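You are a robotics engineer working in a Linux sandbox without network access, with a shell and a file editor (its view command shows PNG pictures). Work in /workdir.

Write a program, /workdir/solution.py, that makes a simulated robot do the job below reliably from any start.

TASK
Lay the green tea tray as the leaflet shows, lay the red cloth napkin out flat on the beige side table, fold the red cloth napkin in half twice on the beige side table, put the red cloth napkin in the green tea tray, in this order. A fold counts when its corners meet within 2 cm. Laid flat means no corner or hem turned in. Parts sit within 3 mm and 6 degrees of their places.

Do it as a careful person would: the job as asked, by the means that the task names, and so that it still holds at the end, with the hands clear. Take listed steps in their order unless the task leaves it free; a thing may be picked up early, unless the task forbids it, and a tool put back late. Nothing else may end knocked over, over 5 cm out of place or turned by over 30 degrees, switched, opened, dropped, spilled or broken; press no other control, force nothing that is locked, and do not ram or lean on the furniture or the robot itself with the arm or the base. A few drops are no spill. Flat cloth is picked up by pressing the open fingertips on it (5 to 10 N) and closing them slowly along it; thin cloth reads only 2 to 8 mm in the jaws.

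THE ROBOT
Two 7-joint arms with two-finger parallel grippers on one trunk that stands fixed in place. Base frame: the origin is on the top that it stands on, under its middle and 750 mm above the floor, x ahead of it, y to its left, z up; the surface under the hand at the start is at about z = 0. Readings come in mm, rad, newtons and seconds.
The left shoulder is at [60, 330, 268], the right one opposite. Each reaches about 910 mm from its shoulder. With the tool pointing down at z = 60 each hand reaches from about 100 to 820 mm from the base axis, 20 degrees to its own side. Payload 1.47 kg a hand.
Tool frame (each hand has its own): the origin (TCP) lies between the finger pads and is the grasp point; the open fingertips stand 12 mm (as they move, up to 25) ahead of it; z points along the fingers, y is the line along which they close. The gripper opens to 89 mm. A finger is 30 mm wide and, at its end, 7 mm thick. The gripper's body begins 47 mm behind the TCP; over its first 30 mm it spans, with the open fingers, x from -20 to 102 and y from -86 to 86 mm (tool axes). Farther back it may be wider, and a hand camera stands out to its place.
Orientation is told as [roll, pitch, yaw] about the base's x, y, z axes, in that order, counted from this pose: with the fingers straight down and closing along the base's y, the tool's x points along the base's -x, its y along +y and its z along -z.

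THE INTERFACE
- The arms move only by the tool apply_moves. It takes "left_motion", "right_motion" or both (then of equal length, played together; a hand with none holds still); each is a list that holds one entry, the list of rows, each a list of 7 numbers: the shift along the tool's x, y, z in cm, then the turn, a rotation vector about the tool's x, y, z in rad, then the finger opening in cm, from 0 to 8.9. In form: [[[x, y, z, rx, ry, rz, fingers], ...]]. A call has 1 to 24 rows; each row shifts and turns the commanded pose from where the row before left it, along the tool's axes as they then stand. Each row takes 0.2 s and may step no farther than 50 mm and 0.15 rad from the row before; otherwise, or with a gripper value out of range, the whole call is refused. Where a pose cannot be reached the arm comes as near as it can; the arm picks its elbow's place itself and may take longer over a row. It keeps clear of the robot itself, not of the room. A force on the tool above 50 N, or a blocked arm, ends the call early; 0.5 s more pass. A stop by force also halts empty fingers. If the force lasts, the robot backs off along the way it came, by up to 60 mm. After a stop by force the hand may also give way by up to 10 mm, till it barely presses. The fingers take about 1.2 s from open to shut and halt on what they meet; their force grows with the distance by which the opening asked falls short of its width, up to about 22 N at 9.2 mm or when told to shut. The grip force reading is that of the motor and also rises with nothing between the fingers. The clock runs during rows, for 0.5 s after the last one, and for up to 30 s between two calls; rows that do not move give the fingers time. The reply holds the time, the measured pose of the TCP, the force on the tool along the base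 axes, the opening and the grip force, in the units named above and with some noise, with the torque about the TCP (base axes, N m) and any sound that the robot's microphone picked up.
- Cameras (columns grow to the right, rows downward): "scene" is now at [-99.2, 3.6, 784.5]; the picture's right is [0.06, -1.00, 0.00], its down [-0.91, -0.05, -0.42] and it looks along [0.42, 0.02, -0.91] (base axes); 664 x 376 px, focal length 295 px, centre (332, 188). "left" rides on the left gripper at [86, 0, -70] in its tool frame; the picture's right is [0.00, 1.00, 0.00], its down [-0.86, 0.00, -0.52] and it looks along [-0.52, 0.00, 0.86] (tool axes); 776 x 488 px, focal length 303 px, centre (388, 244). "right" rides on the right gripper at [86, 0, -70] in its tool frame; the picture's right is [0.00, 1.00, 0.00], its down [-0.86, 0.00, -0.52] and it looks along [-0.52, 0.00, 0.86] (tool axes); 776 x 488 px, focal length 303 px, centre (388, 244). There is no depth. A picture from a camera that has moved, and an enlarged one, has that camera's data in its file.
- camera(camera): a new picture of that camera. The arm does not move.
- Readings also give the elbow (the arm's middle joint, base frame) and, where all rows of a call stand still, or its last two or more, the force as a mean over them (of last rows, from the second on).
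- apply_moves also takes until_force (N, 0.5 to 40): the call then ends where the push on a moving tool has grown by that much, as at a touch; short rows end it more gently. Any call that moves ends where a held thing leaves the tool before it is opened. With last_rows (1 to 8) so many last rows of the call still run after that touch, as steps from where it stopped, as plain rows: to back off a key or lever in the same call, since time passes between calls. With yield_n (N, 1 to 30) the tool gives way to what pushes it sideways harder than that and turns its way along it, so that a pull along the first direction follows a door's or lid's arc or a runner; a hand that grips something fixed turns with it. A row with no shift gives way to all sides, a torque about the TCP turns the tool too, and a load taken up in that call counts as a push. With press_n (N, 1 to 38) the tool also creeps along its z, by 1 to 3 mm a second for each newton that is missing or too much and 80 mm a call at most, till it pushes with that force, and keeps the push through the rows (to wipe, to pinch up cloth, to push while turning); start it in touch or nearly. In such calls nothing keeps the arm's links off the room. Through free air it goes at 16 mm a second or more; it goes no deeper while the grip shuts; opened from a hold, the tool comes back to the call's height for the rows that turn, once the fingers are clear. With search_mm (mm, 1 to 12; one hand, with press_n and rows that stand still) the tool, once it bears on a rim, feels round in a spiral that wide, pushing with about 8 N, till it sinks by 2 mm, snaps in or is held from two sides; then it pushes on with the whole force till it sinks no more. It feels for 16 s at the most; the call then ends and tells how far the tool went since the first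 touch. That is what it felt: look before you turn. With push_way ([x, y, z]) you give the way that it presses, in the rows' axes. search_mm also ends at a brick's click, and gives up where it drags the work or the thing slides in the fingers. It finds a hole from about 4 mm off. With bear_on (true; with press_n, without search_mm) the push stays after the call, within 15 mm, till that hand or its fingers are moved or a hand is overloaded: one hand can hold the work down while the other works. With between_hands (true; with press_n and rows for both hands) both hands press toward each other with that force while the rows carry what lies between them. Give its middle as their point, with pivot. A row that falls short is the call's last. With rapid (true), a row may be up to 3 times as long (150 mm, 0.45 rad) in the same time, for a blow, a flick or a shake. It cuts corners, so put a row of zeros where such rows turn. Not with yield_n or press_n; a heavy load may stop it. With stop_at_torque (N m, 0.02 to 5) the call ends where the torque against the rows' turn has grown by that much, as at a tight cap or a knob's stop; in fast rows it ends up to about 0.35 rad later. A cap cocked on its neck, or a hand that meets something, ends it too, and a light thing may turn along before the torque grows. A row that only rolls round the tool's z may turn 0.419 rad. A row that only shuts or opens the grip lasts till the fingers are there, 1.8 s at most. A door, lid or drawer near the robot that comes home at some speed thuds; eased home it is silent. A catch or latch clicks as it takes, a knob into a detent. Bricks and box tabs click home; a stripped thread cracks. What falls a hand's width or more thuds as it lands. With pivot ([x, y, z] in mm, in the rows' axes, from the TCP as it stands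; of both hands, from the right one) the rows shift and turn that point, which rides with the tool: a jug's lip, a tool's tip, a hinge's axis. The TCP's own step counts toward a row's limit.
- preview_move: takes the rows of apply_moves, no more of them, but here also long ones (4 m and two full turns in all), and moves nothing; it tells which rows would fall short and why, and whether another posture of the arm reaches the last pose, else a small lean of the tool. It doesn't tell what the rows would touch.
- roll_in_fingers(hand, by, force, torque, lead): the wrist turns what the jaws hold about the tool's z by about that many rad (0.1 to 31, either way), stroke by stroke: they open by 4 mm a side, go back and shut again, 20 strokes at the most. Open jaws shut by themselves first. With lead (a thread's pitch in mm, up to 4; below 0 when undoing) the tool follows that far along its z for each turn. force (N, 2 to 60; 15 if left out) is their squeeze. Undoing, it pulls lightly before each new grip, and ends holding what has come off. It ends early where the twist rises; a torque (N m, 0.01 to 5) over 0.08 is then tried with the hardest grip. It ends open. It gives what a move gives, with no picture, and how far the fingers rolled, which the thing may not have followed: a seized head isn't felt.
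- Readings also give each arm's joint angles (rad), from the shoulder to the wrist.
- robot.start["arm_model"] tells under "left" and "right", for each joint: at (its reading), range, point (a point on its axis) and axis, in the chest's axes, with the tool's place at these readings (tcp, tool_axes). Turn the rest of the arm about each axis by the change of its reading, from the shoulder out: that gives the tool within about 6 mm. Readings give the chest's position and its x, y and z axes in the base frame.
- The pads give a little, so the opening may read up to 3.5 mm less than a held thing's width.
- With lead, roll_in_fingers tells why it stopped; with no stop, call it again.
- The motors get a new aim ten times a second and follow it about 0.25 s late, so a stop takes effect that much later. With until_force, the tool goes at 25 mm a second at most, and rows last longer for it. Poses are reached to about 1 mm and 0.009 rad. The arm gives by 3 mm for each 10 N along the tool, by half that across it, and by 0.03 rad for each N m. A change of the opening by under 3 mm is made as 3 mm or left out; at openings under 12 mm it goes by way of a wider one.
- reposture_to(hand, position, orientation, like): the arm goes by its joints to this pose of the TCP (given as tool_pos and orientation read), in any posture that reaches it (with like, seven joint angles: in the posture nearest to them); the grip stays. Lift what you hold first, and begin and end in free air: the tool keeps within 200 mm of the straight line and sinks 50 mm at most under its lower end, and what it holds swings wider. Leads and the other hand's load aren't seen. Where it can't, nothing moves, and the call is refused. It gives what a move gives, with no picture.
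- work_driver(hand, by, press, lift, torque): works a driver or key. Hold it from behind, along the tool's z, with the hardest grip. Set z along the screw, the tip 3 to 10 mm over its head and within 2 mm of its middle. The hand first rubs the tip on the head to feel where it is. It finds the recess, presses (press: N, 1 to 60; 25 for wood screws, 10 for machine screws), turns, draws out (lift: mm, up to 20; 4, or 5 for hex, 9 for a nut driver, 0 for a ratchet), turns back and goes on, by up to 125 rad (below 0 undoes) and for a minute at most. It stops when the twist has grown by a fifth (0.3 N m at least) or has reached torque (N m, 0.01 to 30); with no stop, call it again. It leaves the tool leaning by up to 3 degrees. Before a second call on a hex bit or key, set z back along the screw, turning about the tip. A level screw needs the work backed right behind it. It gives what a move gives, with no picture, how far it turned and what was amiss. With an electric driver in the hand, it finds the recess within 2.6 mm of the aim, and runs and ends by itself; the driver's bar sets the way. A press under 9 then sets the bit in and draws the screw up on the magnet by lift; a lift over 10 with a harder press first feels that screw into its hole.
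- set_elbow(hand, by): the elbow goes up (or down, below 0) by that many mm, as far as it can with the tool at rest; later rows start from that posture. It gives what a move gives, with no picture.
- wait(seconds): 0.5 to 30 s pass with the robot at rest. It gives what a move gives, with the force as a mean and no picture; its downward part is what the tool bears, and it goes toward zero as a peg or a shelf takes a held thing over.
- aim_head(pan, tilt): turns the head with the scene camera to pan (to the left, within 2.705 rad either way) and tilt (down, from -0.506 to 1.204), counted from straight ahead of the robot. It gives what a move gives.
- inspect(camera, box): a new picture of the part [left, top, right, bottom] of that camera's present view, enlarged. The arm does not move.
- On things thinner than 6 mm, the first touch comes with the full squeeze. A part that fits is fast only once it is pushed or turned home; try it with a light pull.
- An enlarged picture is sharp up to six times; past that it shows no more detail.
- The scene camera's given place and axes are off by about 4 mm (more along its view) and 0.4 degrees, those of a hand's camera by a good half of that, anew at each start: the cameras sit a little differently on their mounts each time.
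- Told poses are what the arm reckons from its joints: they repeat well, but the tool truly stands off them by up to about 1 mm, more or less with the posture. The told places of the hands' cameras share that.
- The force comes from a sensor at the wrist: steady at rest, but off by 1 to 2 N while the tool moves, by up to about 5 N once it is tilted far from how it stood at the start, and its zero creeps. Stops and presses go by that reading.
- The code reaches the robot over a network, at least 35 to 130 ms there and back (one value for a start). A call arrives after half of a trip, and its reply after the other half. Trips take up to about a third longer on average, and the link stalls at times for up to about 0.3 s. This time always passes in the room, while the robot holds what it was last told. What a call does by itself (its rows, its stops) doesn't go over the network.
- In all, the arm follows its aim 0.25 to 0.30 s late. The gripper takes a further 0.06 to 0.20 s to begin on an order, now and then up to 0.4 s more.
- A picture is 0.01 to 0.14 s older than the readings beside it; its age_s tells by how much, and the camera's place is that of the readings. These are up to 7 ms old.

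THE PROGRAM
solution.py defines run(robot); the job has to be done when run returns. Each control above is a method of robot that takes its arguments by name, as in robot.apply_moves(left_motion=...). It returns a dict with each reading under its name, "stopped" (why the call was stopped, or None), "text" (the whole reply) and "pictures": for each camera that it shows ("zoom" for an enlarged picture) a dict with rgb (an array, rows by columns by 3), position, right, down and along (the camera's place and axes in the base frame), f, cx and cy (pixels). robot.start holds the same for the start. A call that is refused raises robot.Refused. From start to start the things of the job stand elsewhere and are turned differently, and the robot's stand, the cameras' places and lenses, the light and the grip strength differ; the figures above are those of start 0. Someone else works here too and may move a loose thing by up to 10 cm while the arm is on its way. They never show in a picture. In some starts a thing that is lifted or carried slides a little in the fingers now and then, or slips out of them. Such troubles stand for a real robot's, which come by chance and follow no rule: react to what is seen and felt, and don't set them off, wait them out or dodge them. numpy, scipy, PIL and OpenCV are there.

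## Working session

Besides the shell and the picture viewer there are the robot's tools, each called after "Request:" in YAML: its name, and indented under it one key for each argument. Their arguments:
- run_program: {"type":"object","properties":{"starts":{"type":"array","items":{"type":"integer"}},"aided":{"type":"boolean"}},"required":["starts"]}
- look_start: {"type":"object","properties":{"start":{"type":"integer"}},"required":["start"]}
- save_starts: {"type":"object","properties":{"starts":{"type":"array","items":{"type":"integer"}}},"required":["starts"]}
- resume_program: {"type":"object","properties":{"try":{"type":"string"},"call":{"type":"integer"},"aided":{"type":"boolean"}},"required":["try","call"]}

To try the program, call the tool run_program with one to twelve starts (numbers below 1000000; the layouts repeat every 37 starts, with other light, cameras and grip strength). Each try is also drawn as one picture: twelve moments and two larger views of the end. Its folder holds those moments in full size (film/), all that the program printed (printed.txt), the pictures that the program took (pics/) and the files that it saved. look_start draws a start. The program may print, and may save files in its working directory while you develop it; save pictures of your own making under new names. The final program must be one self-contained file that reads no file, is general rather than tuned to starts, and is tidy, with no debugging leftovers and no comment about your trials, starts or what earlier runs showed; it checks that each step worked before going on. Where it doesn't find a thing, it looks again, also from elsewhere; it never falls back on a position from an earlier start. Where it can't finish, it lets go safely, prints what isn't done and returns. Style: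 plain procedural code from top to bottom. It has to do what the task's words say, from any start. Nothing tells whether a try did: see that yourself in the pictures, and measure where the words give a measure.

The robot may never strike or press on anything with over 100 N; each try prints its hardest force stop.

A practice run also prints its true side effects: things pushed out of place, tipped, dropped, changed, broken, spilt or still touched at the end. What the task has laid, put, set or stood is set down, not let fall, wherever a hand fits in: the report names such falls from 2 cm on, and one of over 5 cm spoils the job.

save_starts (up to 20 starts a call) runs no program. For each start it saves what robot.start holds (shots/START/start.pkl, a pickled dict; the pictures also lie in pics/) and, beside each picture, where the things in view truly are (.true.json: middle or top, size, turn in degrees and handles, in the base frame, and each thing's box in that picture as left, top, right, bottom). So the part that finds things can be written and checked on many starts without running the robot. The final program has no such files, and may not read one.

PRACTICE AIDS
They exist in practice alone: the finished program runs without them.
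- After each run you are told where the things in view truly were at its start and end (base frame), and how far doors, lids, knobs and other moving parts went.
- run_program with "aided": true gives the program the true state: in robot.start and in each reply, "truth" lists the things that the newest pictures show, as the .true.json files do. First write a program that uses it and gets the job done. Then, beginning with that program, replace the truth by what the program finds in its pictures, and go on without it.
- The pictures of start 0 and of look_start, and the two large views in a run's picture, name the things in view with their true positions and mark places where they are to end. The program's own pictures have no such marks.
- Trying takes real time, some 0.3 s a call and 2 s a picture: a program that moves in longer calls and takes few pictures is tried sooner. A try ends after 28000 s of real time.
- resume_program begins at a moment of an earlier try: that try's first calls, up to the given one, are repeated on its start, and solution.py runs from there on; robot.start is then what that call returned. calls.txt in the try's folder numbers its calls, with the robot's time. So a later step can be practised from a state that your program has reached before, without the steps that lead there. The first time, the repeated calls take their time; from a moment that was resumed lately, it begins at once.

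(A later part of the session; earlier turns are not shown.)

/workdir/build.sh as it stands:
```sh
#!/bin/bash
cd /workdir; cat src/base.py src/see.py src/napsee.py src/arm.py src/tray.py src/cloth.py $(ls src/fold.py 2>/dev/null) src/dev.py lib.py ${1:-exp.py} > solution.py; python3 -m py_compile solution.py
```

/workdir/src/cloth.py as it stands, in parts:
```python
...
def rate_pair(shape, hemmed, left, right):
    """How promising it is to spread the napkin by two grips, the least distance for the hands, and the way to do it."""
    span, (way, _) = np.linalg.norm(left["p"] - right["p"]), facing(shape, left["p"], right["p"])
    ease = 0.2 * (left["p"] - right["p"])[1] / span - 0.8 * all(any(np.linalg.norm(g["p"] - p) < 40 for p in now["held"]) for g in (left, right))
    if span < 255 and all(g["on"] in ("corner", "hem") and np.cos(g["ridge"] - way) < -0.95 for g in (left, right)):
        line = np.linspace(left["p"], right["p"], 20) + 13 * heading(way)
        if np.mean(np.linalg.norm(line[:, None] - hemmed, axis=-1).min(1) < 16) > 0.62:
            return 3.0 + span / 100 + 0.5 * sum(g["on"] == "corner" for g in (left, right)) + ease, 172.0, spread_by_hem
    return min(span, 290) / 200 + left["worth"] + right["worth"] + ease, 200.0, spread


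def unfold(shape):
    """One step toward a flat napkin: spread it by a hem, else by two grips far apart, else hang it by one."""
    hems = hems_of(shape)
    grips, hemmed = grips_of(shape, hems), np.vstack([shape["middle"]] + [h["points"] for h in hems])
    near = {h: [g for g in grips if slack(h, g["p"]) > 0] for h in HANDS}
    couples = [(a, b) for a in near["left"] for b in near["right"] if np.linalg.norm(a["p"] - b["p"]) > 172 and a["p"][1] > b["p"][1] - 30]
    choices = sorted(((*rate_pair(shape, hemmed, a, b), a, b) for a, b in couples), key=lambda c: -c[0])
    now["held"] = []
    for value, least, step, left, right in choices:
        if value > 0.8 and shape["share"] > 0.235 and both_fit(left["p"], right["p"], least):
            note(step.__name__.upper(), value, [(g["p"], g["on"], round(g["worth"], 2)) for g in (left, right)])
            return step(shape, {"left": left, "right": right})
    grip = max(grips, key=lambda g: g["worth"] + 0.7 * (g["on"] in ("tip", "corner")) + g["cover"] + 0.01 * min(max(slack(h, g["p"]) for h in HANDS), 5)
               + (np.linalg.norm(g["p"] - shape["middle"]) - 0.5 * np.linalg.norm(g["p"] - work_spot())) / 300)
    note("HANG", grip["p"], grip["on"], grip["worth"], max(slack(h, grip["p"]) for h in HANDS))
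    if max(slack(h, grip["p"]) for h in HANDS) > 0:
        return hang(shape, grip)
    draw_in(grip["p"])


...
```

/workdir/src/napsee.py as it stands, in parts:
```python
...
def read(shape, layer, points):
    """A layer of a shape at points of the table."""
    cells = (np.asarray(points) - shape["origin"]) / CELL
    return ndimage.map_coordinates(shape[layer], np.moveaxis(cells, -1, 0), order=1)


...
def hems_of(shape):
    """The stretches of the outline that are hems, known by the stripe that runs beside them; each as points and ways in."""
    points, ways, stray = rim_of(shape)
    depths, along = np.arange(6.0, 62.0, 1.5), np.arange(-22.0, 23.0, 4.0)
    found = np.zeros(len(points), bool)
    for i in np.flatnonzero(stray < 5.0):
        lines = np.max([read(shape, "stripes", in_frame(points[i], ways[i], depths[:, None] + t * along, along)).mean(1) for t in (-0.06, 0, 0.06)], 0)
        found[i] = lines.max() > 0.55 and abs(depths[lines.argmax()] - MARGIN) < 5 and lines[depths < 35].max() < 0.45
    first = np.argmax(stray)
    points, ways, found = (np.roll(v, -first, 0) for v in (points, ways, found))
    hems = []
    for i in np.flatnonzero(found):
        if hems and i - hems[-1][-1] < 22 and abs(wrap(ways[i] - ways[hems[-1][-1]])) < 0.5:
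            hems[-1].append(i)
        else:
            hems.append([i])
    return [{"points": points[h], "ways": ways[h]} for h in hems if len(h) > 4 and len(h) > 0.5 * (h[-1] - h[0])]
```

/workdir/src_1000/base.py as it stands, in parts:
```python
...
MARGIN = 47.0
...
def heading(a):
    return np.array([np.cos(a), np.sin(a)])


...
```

View /workdir/v/b.png

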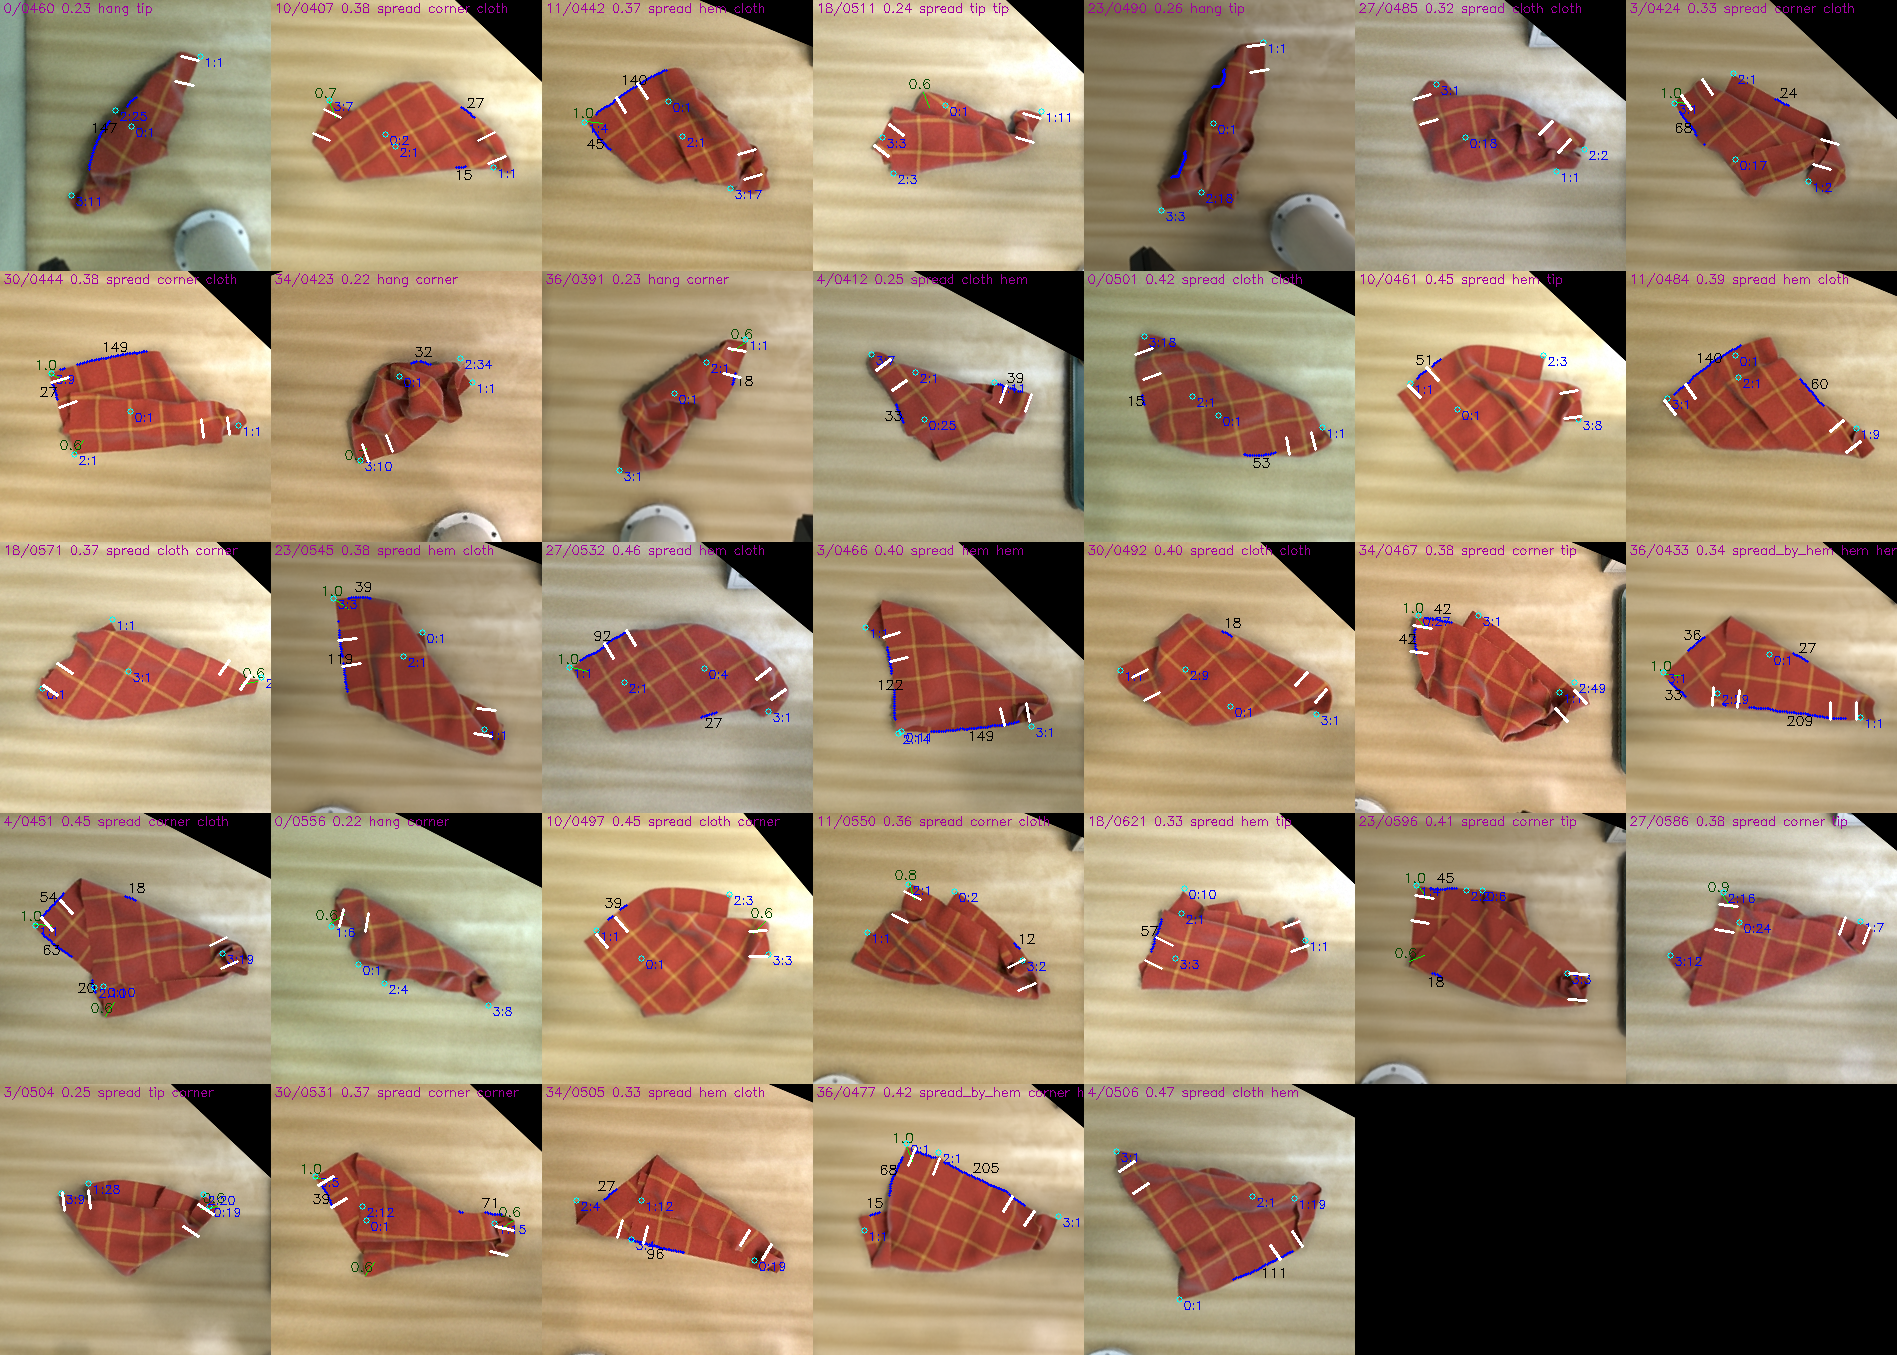

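View /workdir/v/a.png

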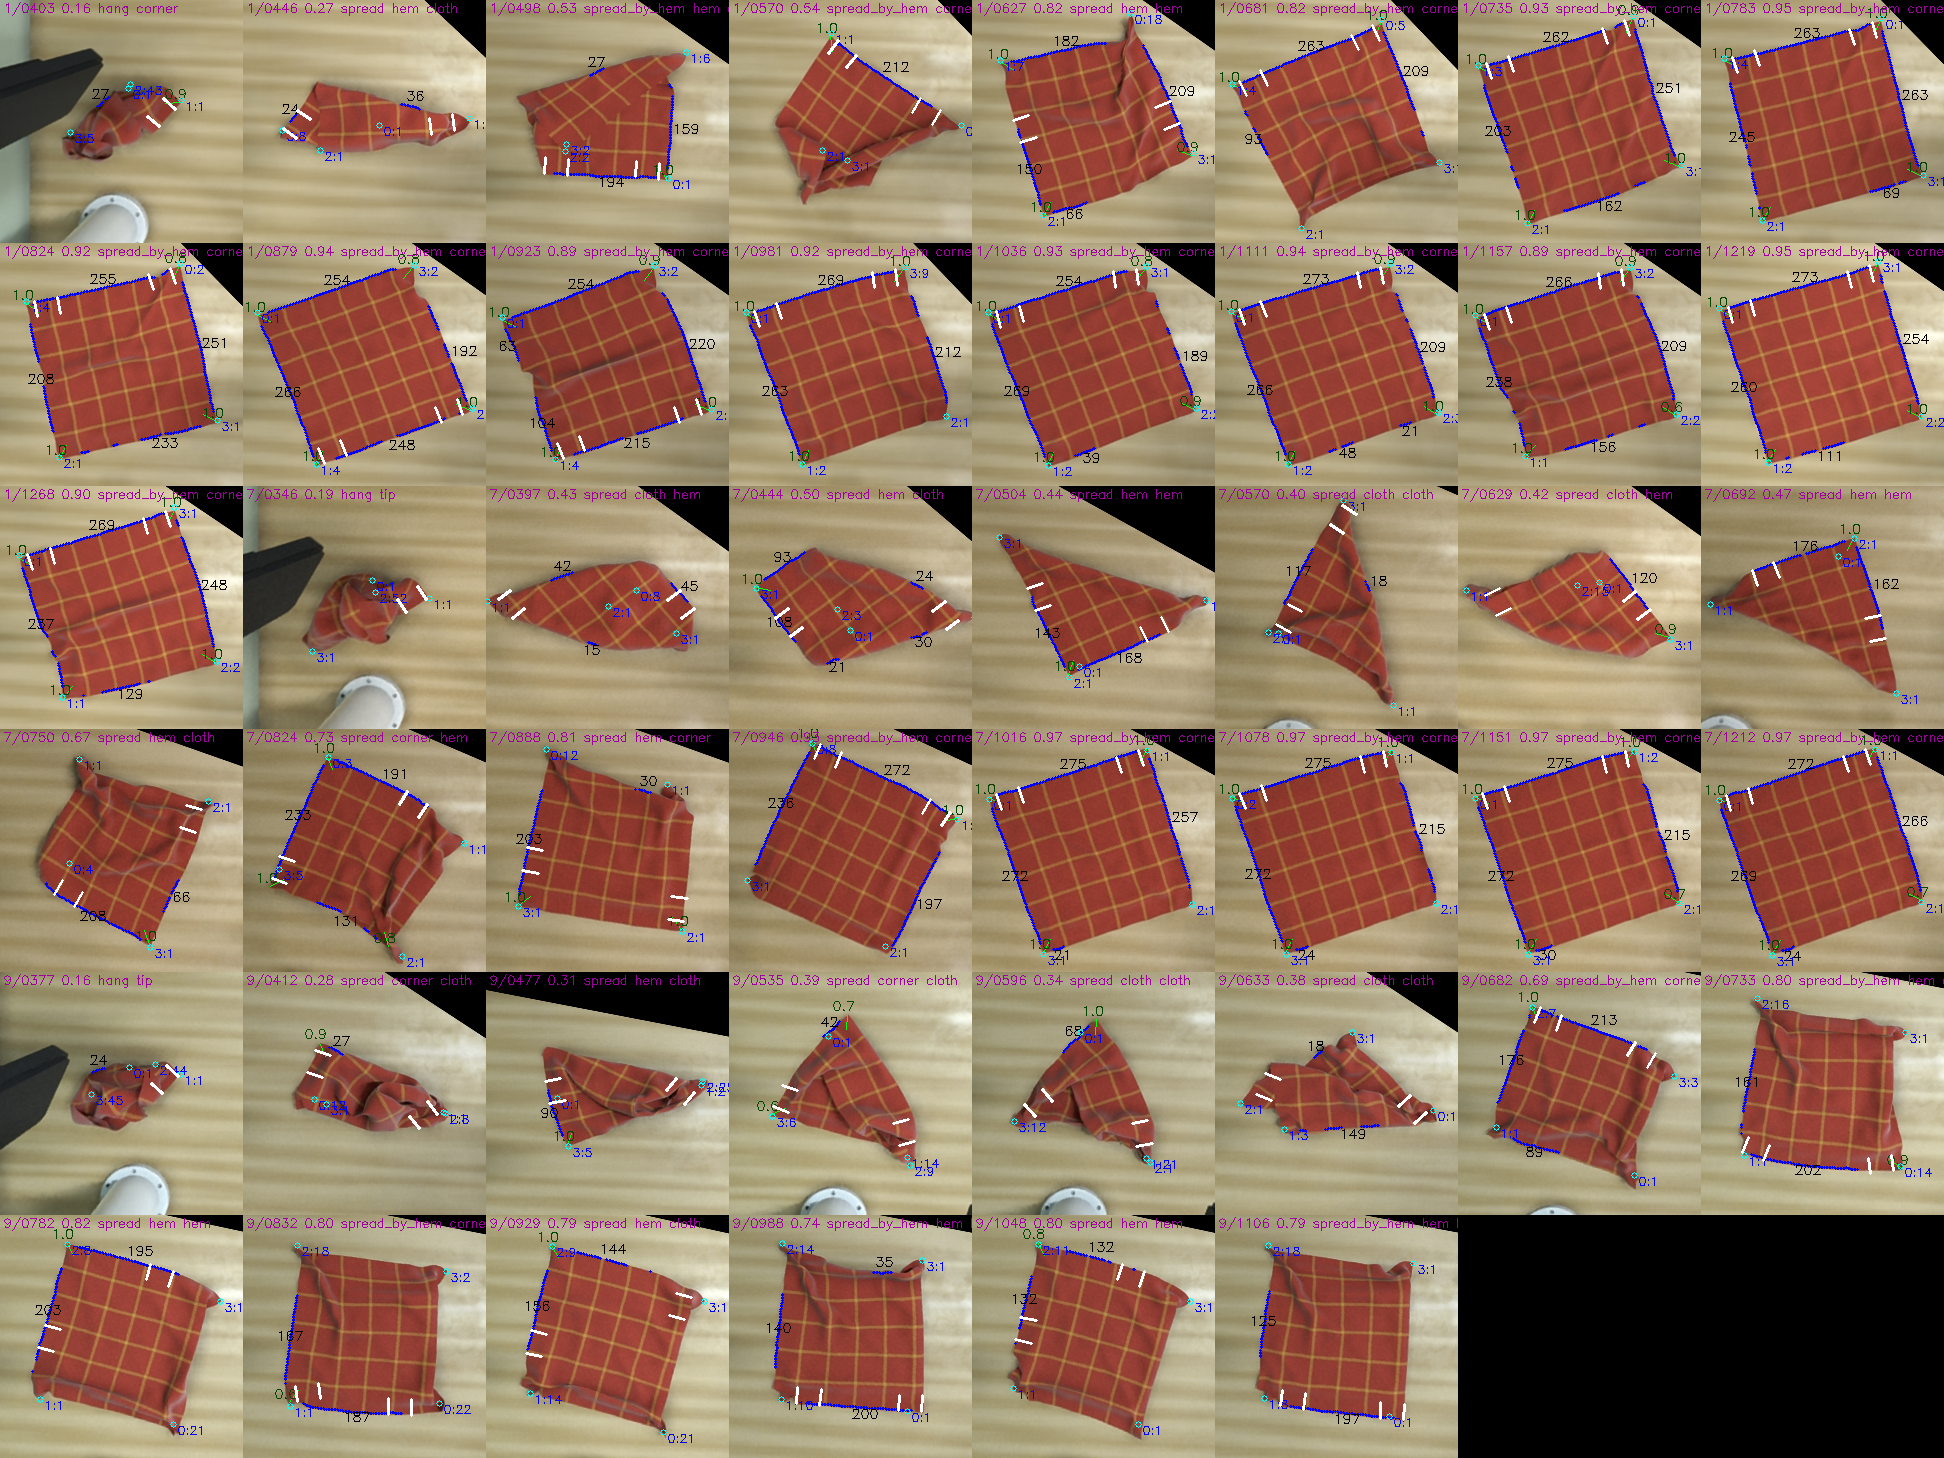

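```bash
cd /workdir; python3 - <<'E'
s=open('src/napsee.py').read()
s=s.replace('for t in (-0.06, 0, 0.06)], 0)','for t in (-0.08, 0, 0.08)], 0)').replace('lines.max() > 0.55 and abs(depths[lines.argmax()] - MARGIN) < 5 and lines[depths < 35].max() < 0.45','lines.max() > 0.5 and abs(depths[lines.argmax()] - MARGIN) < 7.5 and lines[depths < 33].max() < 0.45')
open('src/napsee.py','w').write(s)
s=open('src/cloth.py').read()
s=s.replace('''    return min(span, 290) / 200 + left["worth"] + right["worth"] + ease, 200.0, spread''','''    folded = max((shape["outline"] - left["p"]) @ heading(way)) * np.clip(5 * (shape["share"] - 0.45), 0, 1)
    return min(span, 290) / 200 + left["worth"] + right["worth"] + ease - folded / 110, 200.0, spread''')
s=s.replace('''if value > 0.8 and shape["share"] > 0.235 and both_fit''','''if shape["share"] > 0.235 and both_fit''')
open('src/cloth.py','w').write(s)
E
./build.sh whole.py; DRY=1 python3 t22.py 8 1.9 runs/067_start{7,9,14,6} runs/069_start{3,11}
```

```text
067_start7/0346_view.pkl hang arms -35 wall 97 joint 0.58 t 32 0.6
067_start7/0397_view.pkl spread arms 114 wall 61 joint 0.37 t 33 0.6
067_start7/0444_view.pkl spread_by_hem arms 49 wall 35 joint 0.13 t 36 0.8
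067_start7/0504_view.pkl spread arms 64 wall 78 joint 0.60 t 31 0.6
067_start7/0570_view.pkl spread arms 71 wall 44 joint 0.14 t 38 0.8
067_start7/0629_view.pkl spread arms 97 wall 55 joint 0.35 t 33 0.6
067_start7/0692_view.pkl spread arms 97 wall 55 joint 0.33 t 32 0.8
067_start7/0750_view.pkl spread arms 24 wall 55 joint 0.03 t 34 0.9
067_start7/0824_view.pkl spread arms 45 wall 64 joint 0.05 t 33 0.8
067_start7/0888_view.pkl spread_by_hem arms 71 wall 86 joint 0.10 t 35 0.9
067_start7/0946_view.pkl spread_by_hem arms 66 wall 43 joint 0.51 t 36 1.0
067_start7/1016_view.pkl spread_by_hem arms 75 wall 52 joint 0.50 t 37 1.3
067_start7/1078_view.pkl spread_by_hem arms 74 wall 51 joint 0.50 t 37 1.2
067_start7/1151_view.pkl spread_by_hem arms 73 wall 52 joint 0.50 t 37 1.1
067_start7/1212_view.pkl spread_by_hem arms 72 wall 53 joint 0.50 t 37 1.1
067_start9/0377_view.pkl hang arms 263 wall 93 joint 0.06 t 25 0.4
067_start9/0412_view.pkl spread arms 47 wall 85 joint 0.49 t 32 0.7
067_start9/0477_view.pkl spread arms 65 wall 107 joint 0.55 t 33 0.6
067_start9/0535_view.pkl spread arms 63 wall 102 joint 0.02 t 34 0.8
067_start9/0596_view.pkl spread arms 50 wall 110 joint -0.02 t 34 0.8
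067_start9/0633_view.pkl spread arms 65 wall 101 joint 0.02 t 31 0.8
067_start9/0682_view.pkl spread_by_hem arms 33 wall 74 joint 0.49 t 36 0.8
067_start9/0733_view.pkl spread_by_hem arms 74 wall 124 joint 0.12 t 35 0.9
067_start9/0782_view.pkl spread_by_hem arms 46 wall 79 joint 0.49 t 37 0.9
067_start9/0832_view.pkl spread_by_hem arms 36 wall 131 joint 0.07 t 35 0.9
067_start9/0929_view.pkl spread_by_hem arms 24 wall 80 joint 0.50 t 37 0.9
067_start9/0988_view.pkl spread_by_hem arms 27 wall 134 joint 0.07 t 35 0.9
067_start9/1048_view.pkl spread_by_hem arms 33 wall 80 joint 0.50 t 37 0.9
067_start9/1106_view.pkl spread_by_hem arms 24 wall 134 joint 0.06 t 35 0.8
67_start14/0363_view.pkl hang arms 163 wall 22 joint 0.24 t 25 0.3
67_start14/0397_view.pkl spread arms 60 wall 20 joint 0.52 t 38 0.7
67_start14/0452_view.pkl spread arms 42 wall 26 joint 0.24 t 35 0.5
67_start14/0525_view.pkl spread arms 38 wall 24 joint 0.52 t 37 0.6
67_start14/0588_view.pkl spread arms 71 wall 26 joint 0.45 t 38 0.7
67_start14/0661_view.pkl spread arms 43 wall 25 joint 0.25 t 35 0.6
67_start14/0715_view.pkl spread_by_hem arms 68 wall 15 joint 0.56 t 40 0.9
67_start14/0792_view.pkl spread_by_hem arms 61 wall 26 joint 0.55 t 41 1.1
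67_start14/0852_view.pkl spread_by_hem arms 57 wall 26 joint 0.56 t 43 1.1
67_start14/0936_view.pkl spread_by_hem arms 57 wall 34 joint 0.13 t 37 0.7
67_start14/1007_view.pkl spread_by_hem arms 40 wall 17 joint 0.55 t 40 0.8
67_start14/1068_view.pkl spread_by_hem arms 55 wall 16 joint 0.14 t 37 0.7
067_start6/0380_view.pkl hang arms 304 wall 146 joint 0.11 t 26 0.3
067_start6/0417_view.pkl spread arms 63 wall 142 joint 0.13 t 32 0.5
067_start6/0473_view.pkl spread_by_hem arms 22 wall 140 joint 0.44 t 36 0.7
067_start6/0559_view.pkl spread arms 47 wall 145 joint 0.10 t 34 0.8
067_start6/0615_view.pkl spread_by_hem arms 57 wall 152 joint 0.21 t 37 0.6
067_start6/0676_view.pkl spread_by_hem arms 68 wall 136 joint 0.59 t 38 0.7
067_start6/0735_view.pkl spread_by_hem arms 67 wall 137 joint 0.59 t 38 0.8
067_start6/0791_view.pkl spread_by_hem arms 29 wall 136 joint 0.45 t 38 0.8
067_start6/0867_view.pkl spread_by_hem arms 57 wall 136 joint 0.59 t 38 0.8
067_start6/0931_view.pkl spread_by_hem arms 58 wall 137 joint 0.58 t 38 0.8
067_start6/0991_view.pkl spread_by_hem arms 25 wall 135 joint 0.56 t 38 0.8
067_start6/1052_view.pkl spread_by_hem arms 71 wall 137 joint 0.56 t 38 0.8
067_start6/1130_view.pkl spread_by_hem arms 68 wall 137 joint 0.59 t 38 0.8
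067_start6/1191_view.pkl spread_by_hem arms 68 wall 137 joint 0.59 t 38 0.8
067_start6/1258_view.pkl spread_by_hem arms 67 wall 137 joint 0.59 t 38 0.8
069_start3/0380_view.pkl hang arms 164 wall 24 joint 0.38 t 25 0.3
069_start3/0424_view.pkl spread arms 24 wall 28 joint 0.58 t 37 0.6
069_start3/0466_view.pkl spread_by_hem arms 26 wall 25 joint 0.17 t 36 0.6
069_start3/0504_view.pkl spread arms 65 wall 24 joint 0.32 t 36 0.7
069_start3/0565_view.pkl spread arms 81 wall 26 joint 0.57 t 35 0.7
069_start3/0610_view.pkl spread arms 98 wall 40 joint 0.50 t 32 0.8
069_start3/0646_view.pkl spread_by_hem arms 9 wall 11 joint 0.49 t 38 0.7
069_start3/0707_view.pkl spread arms 98 wall 20 joint 0.56 t 35 0.8
69_start11/0387_view.pkl draw_in  0.0
69_start11/0442_view.pkl spread arms 84 wall 178 joint 0.32 t 32 0.7
69_start11/0484_view.pkl spread arms 19 wall 228 joint -0.02 t 32 0.6
69_start11/0550_view.pkl spread arms 31 wall 200 joint 0.02 t 33 0.6
69_start11/0602_view.pkl spread arms 67 wall 180 joint 0.51 t 33 0.6
69_start11/0639_view.pkl spread arms 66 wall 156 joint 0.41 t 34 0.8
69_start11/0676_view.pkl spread arms 51 wall 219 joint 0.03 t 30 0.7
69_start11/0724_view.pkl spread arms 48 wall 215 joint 0.01 t 32 0.8
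```

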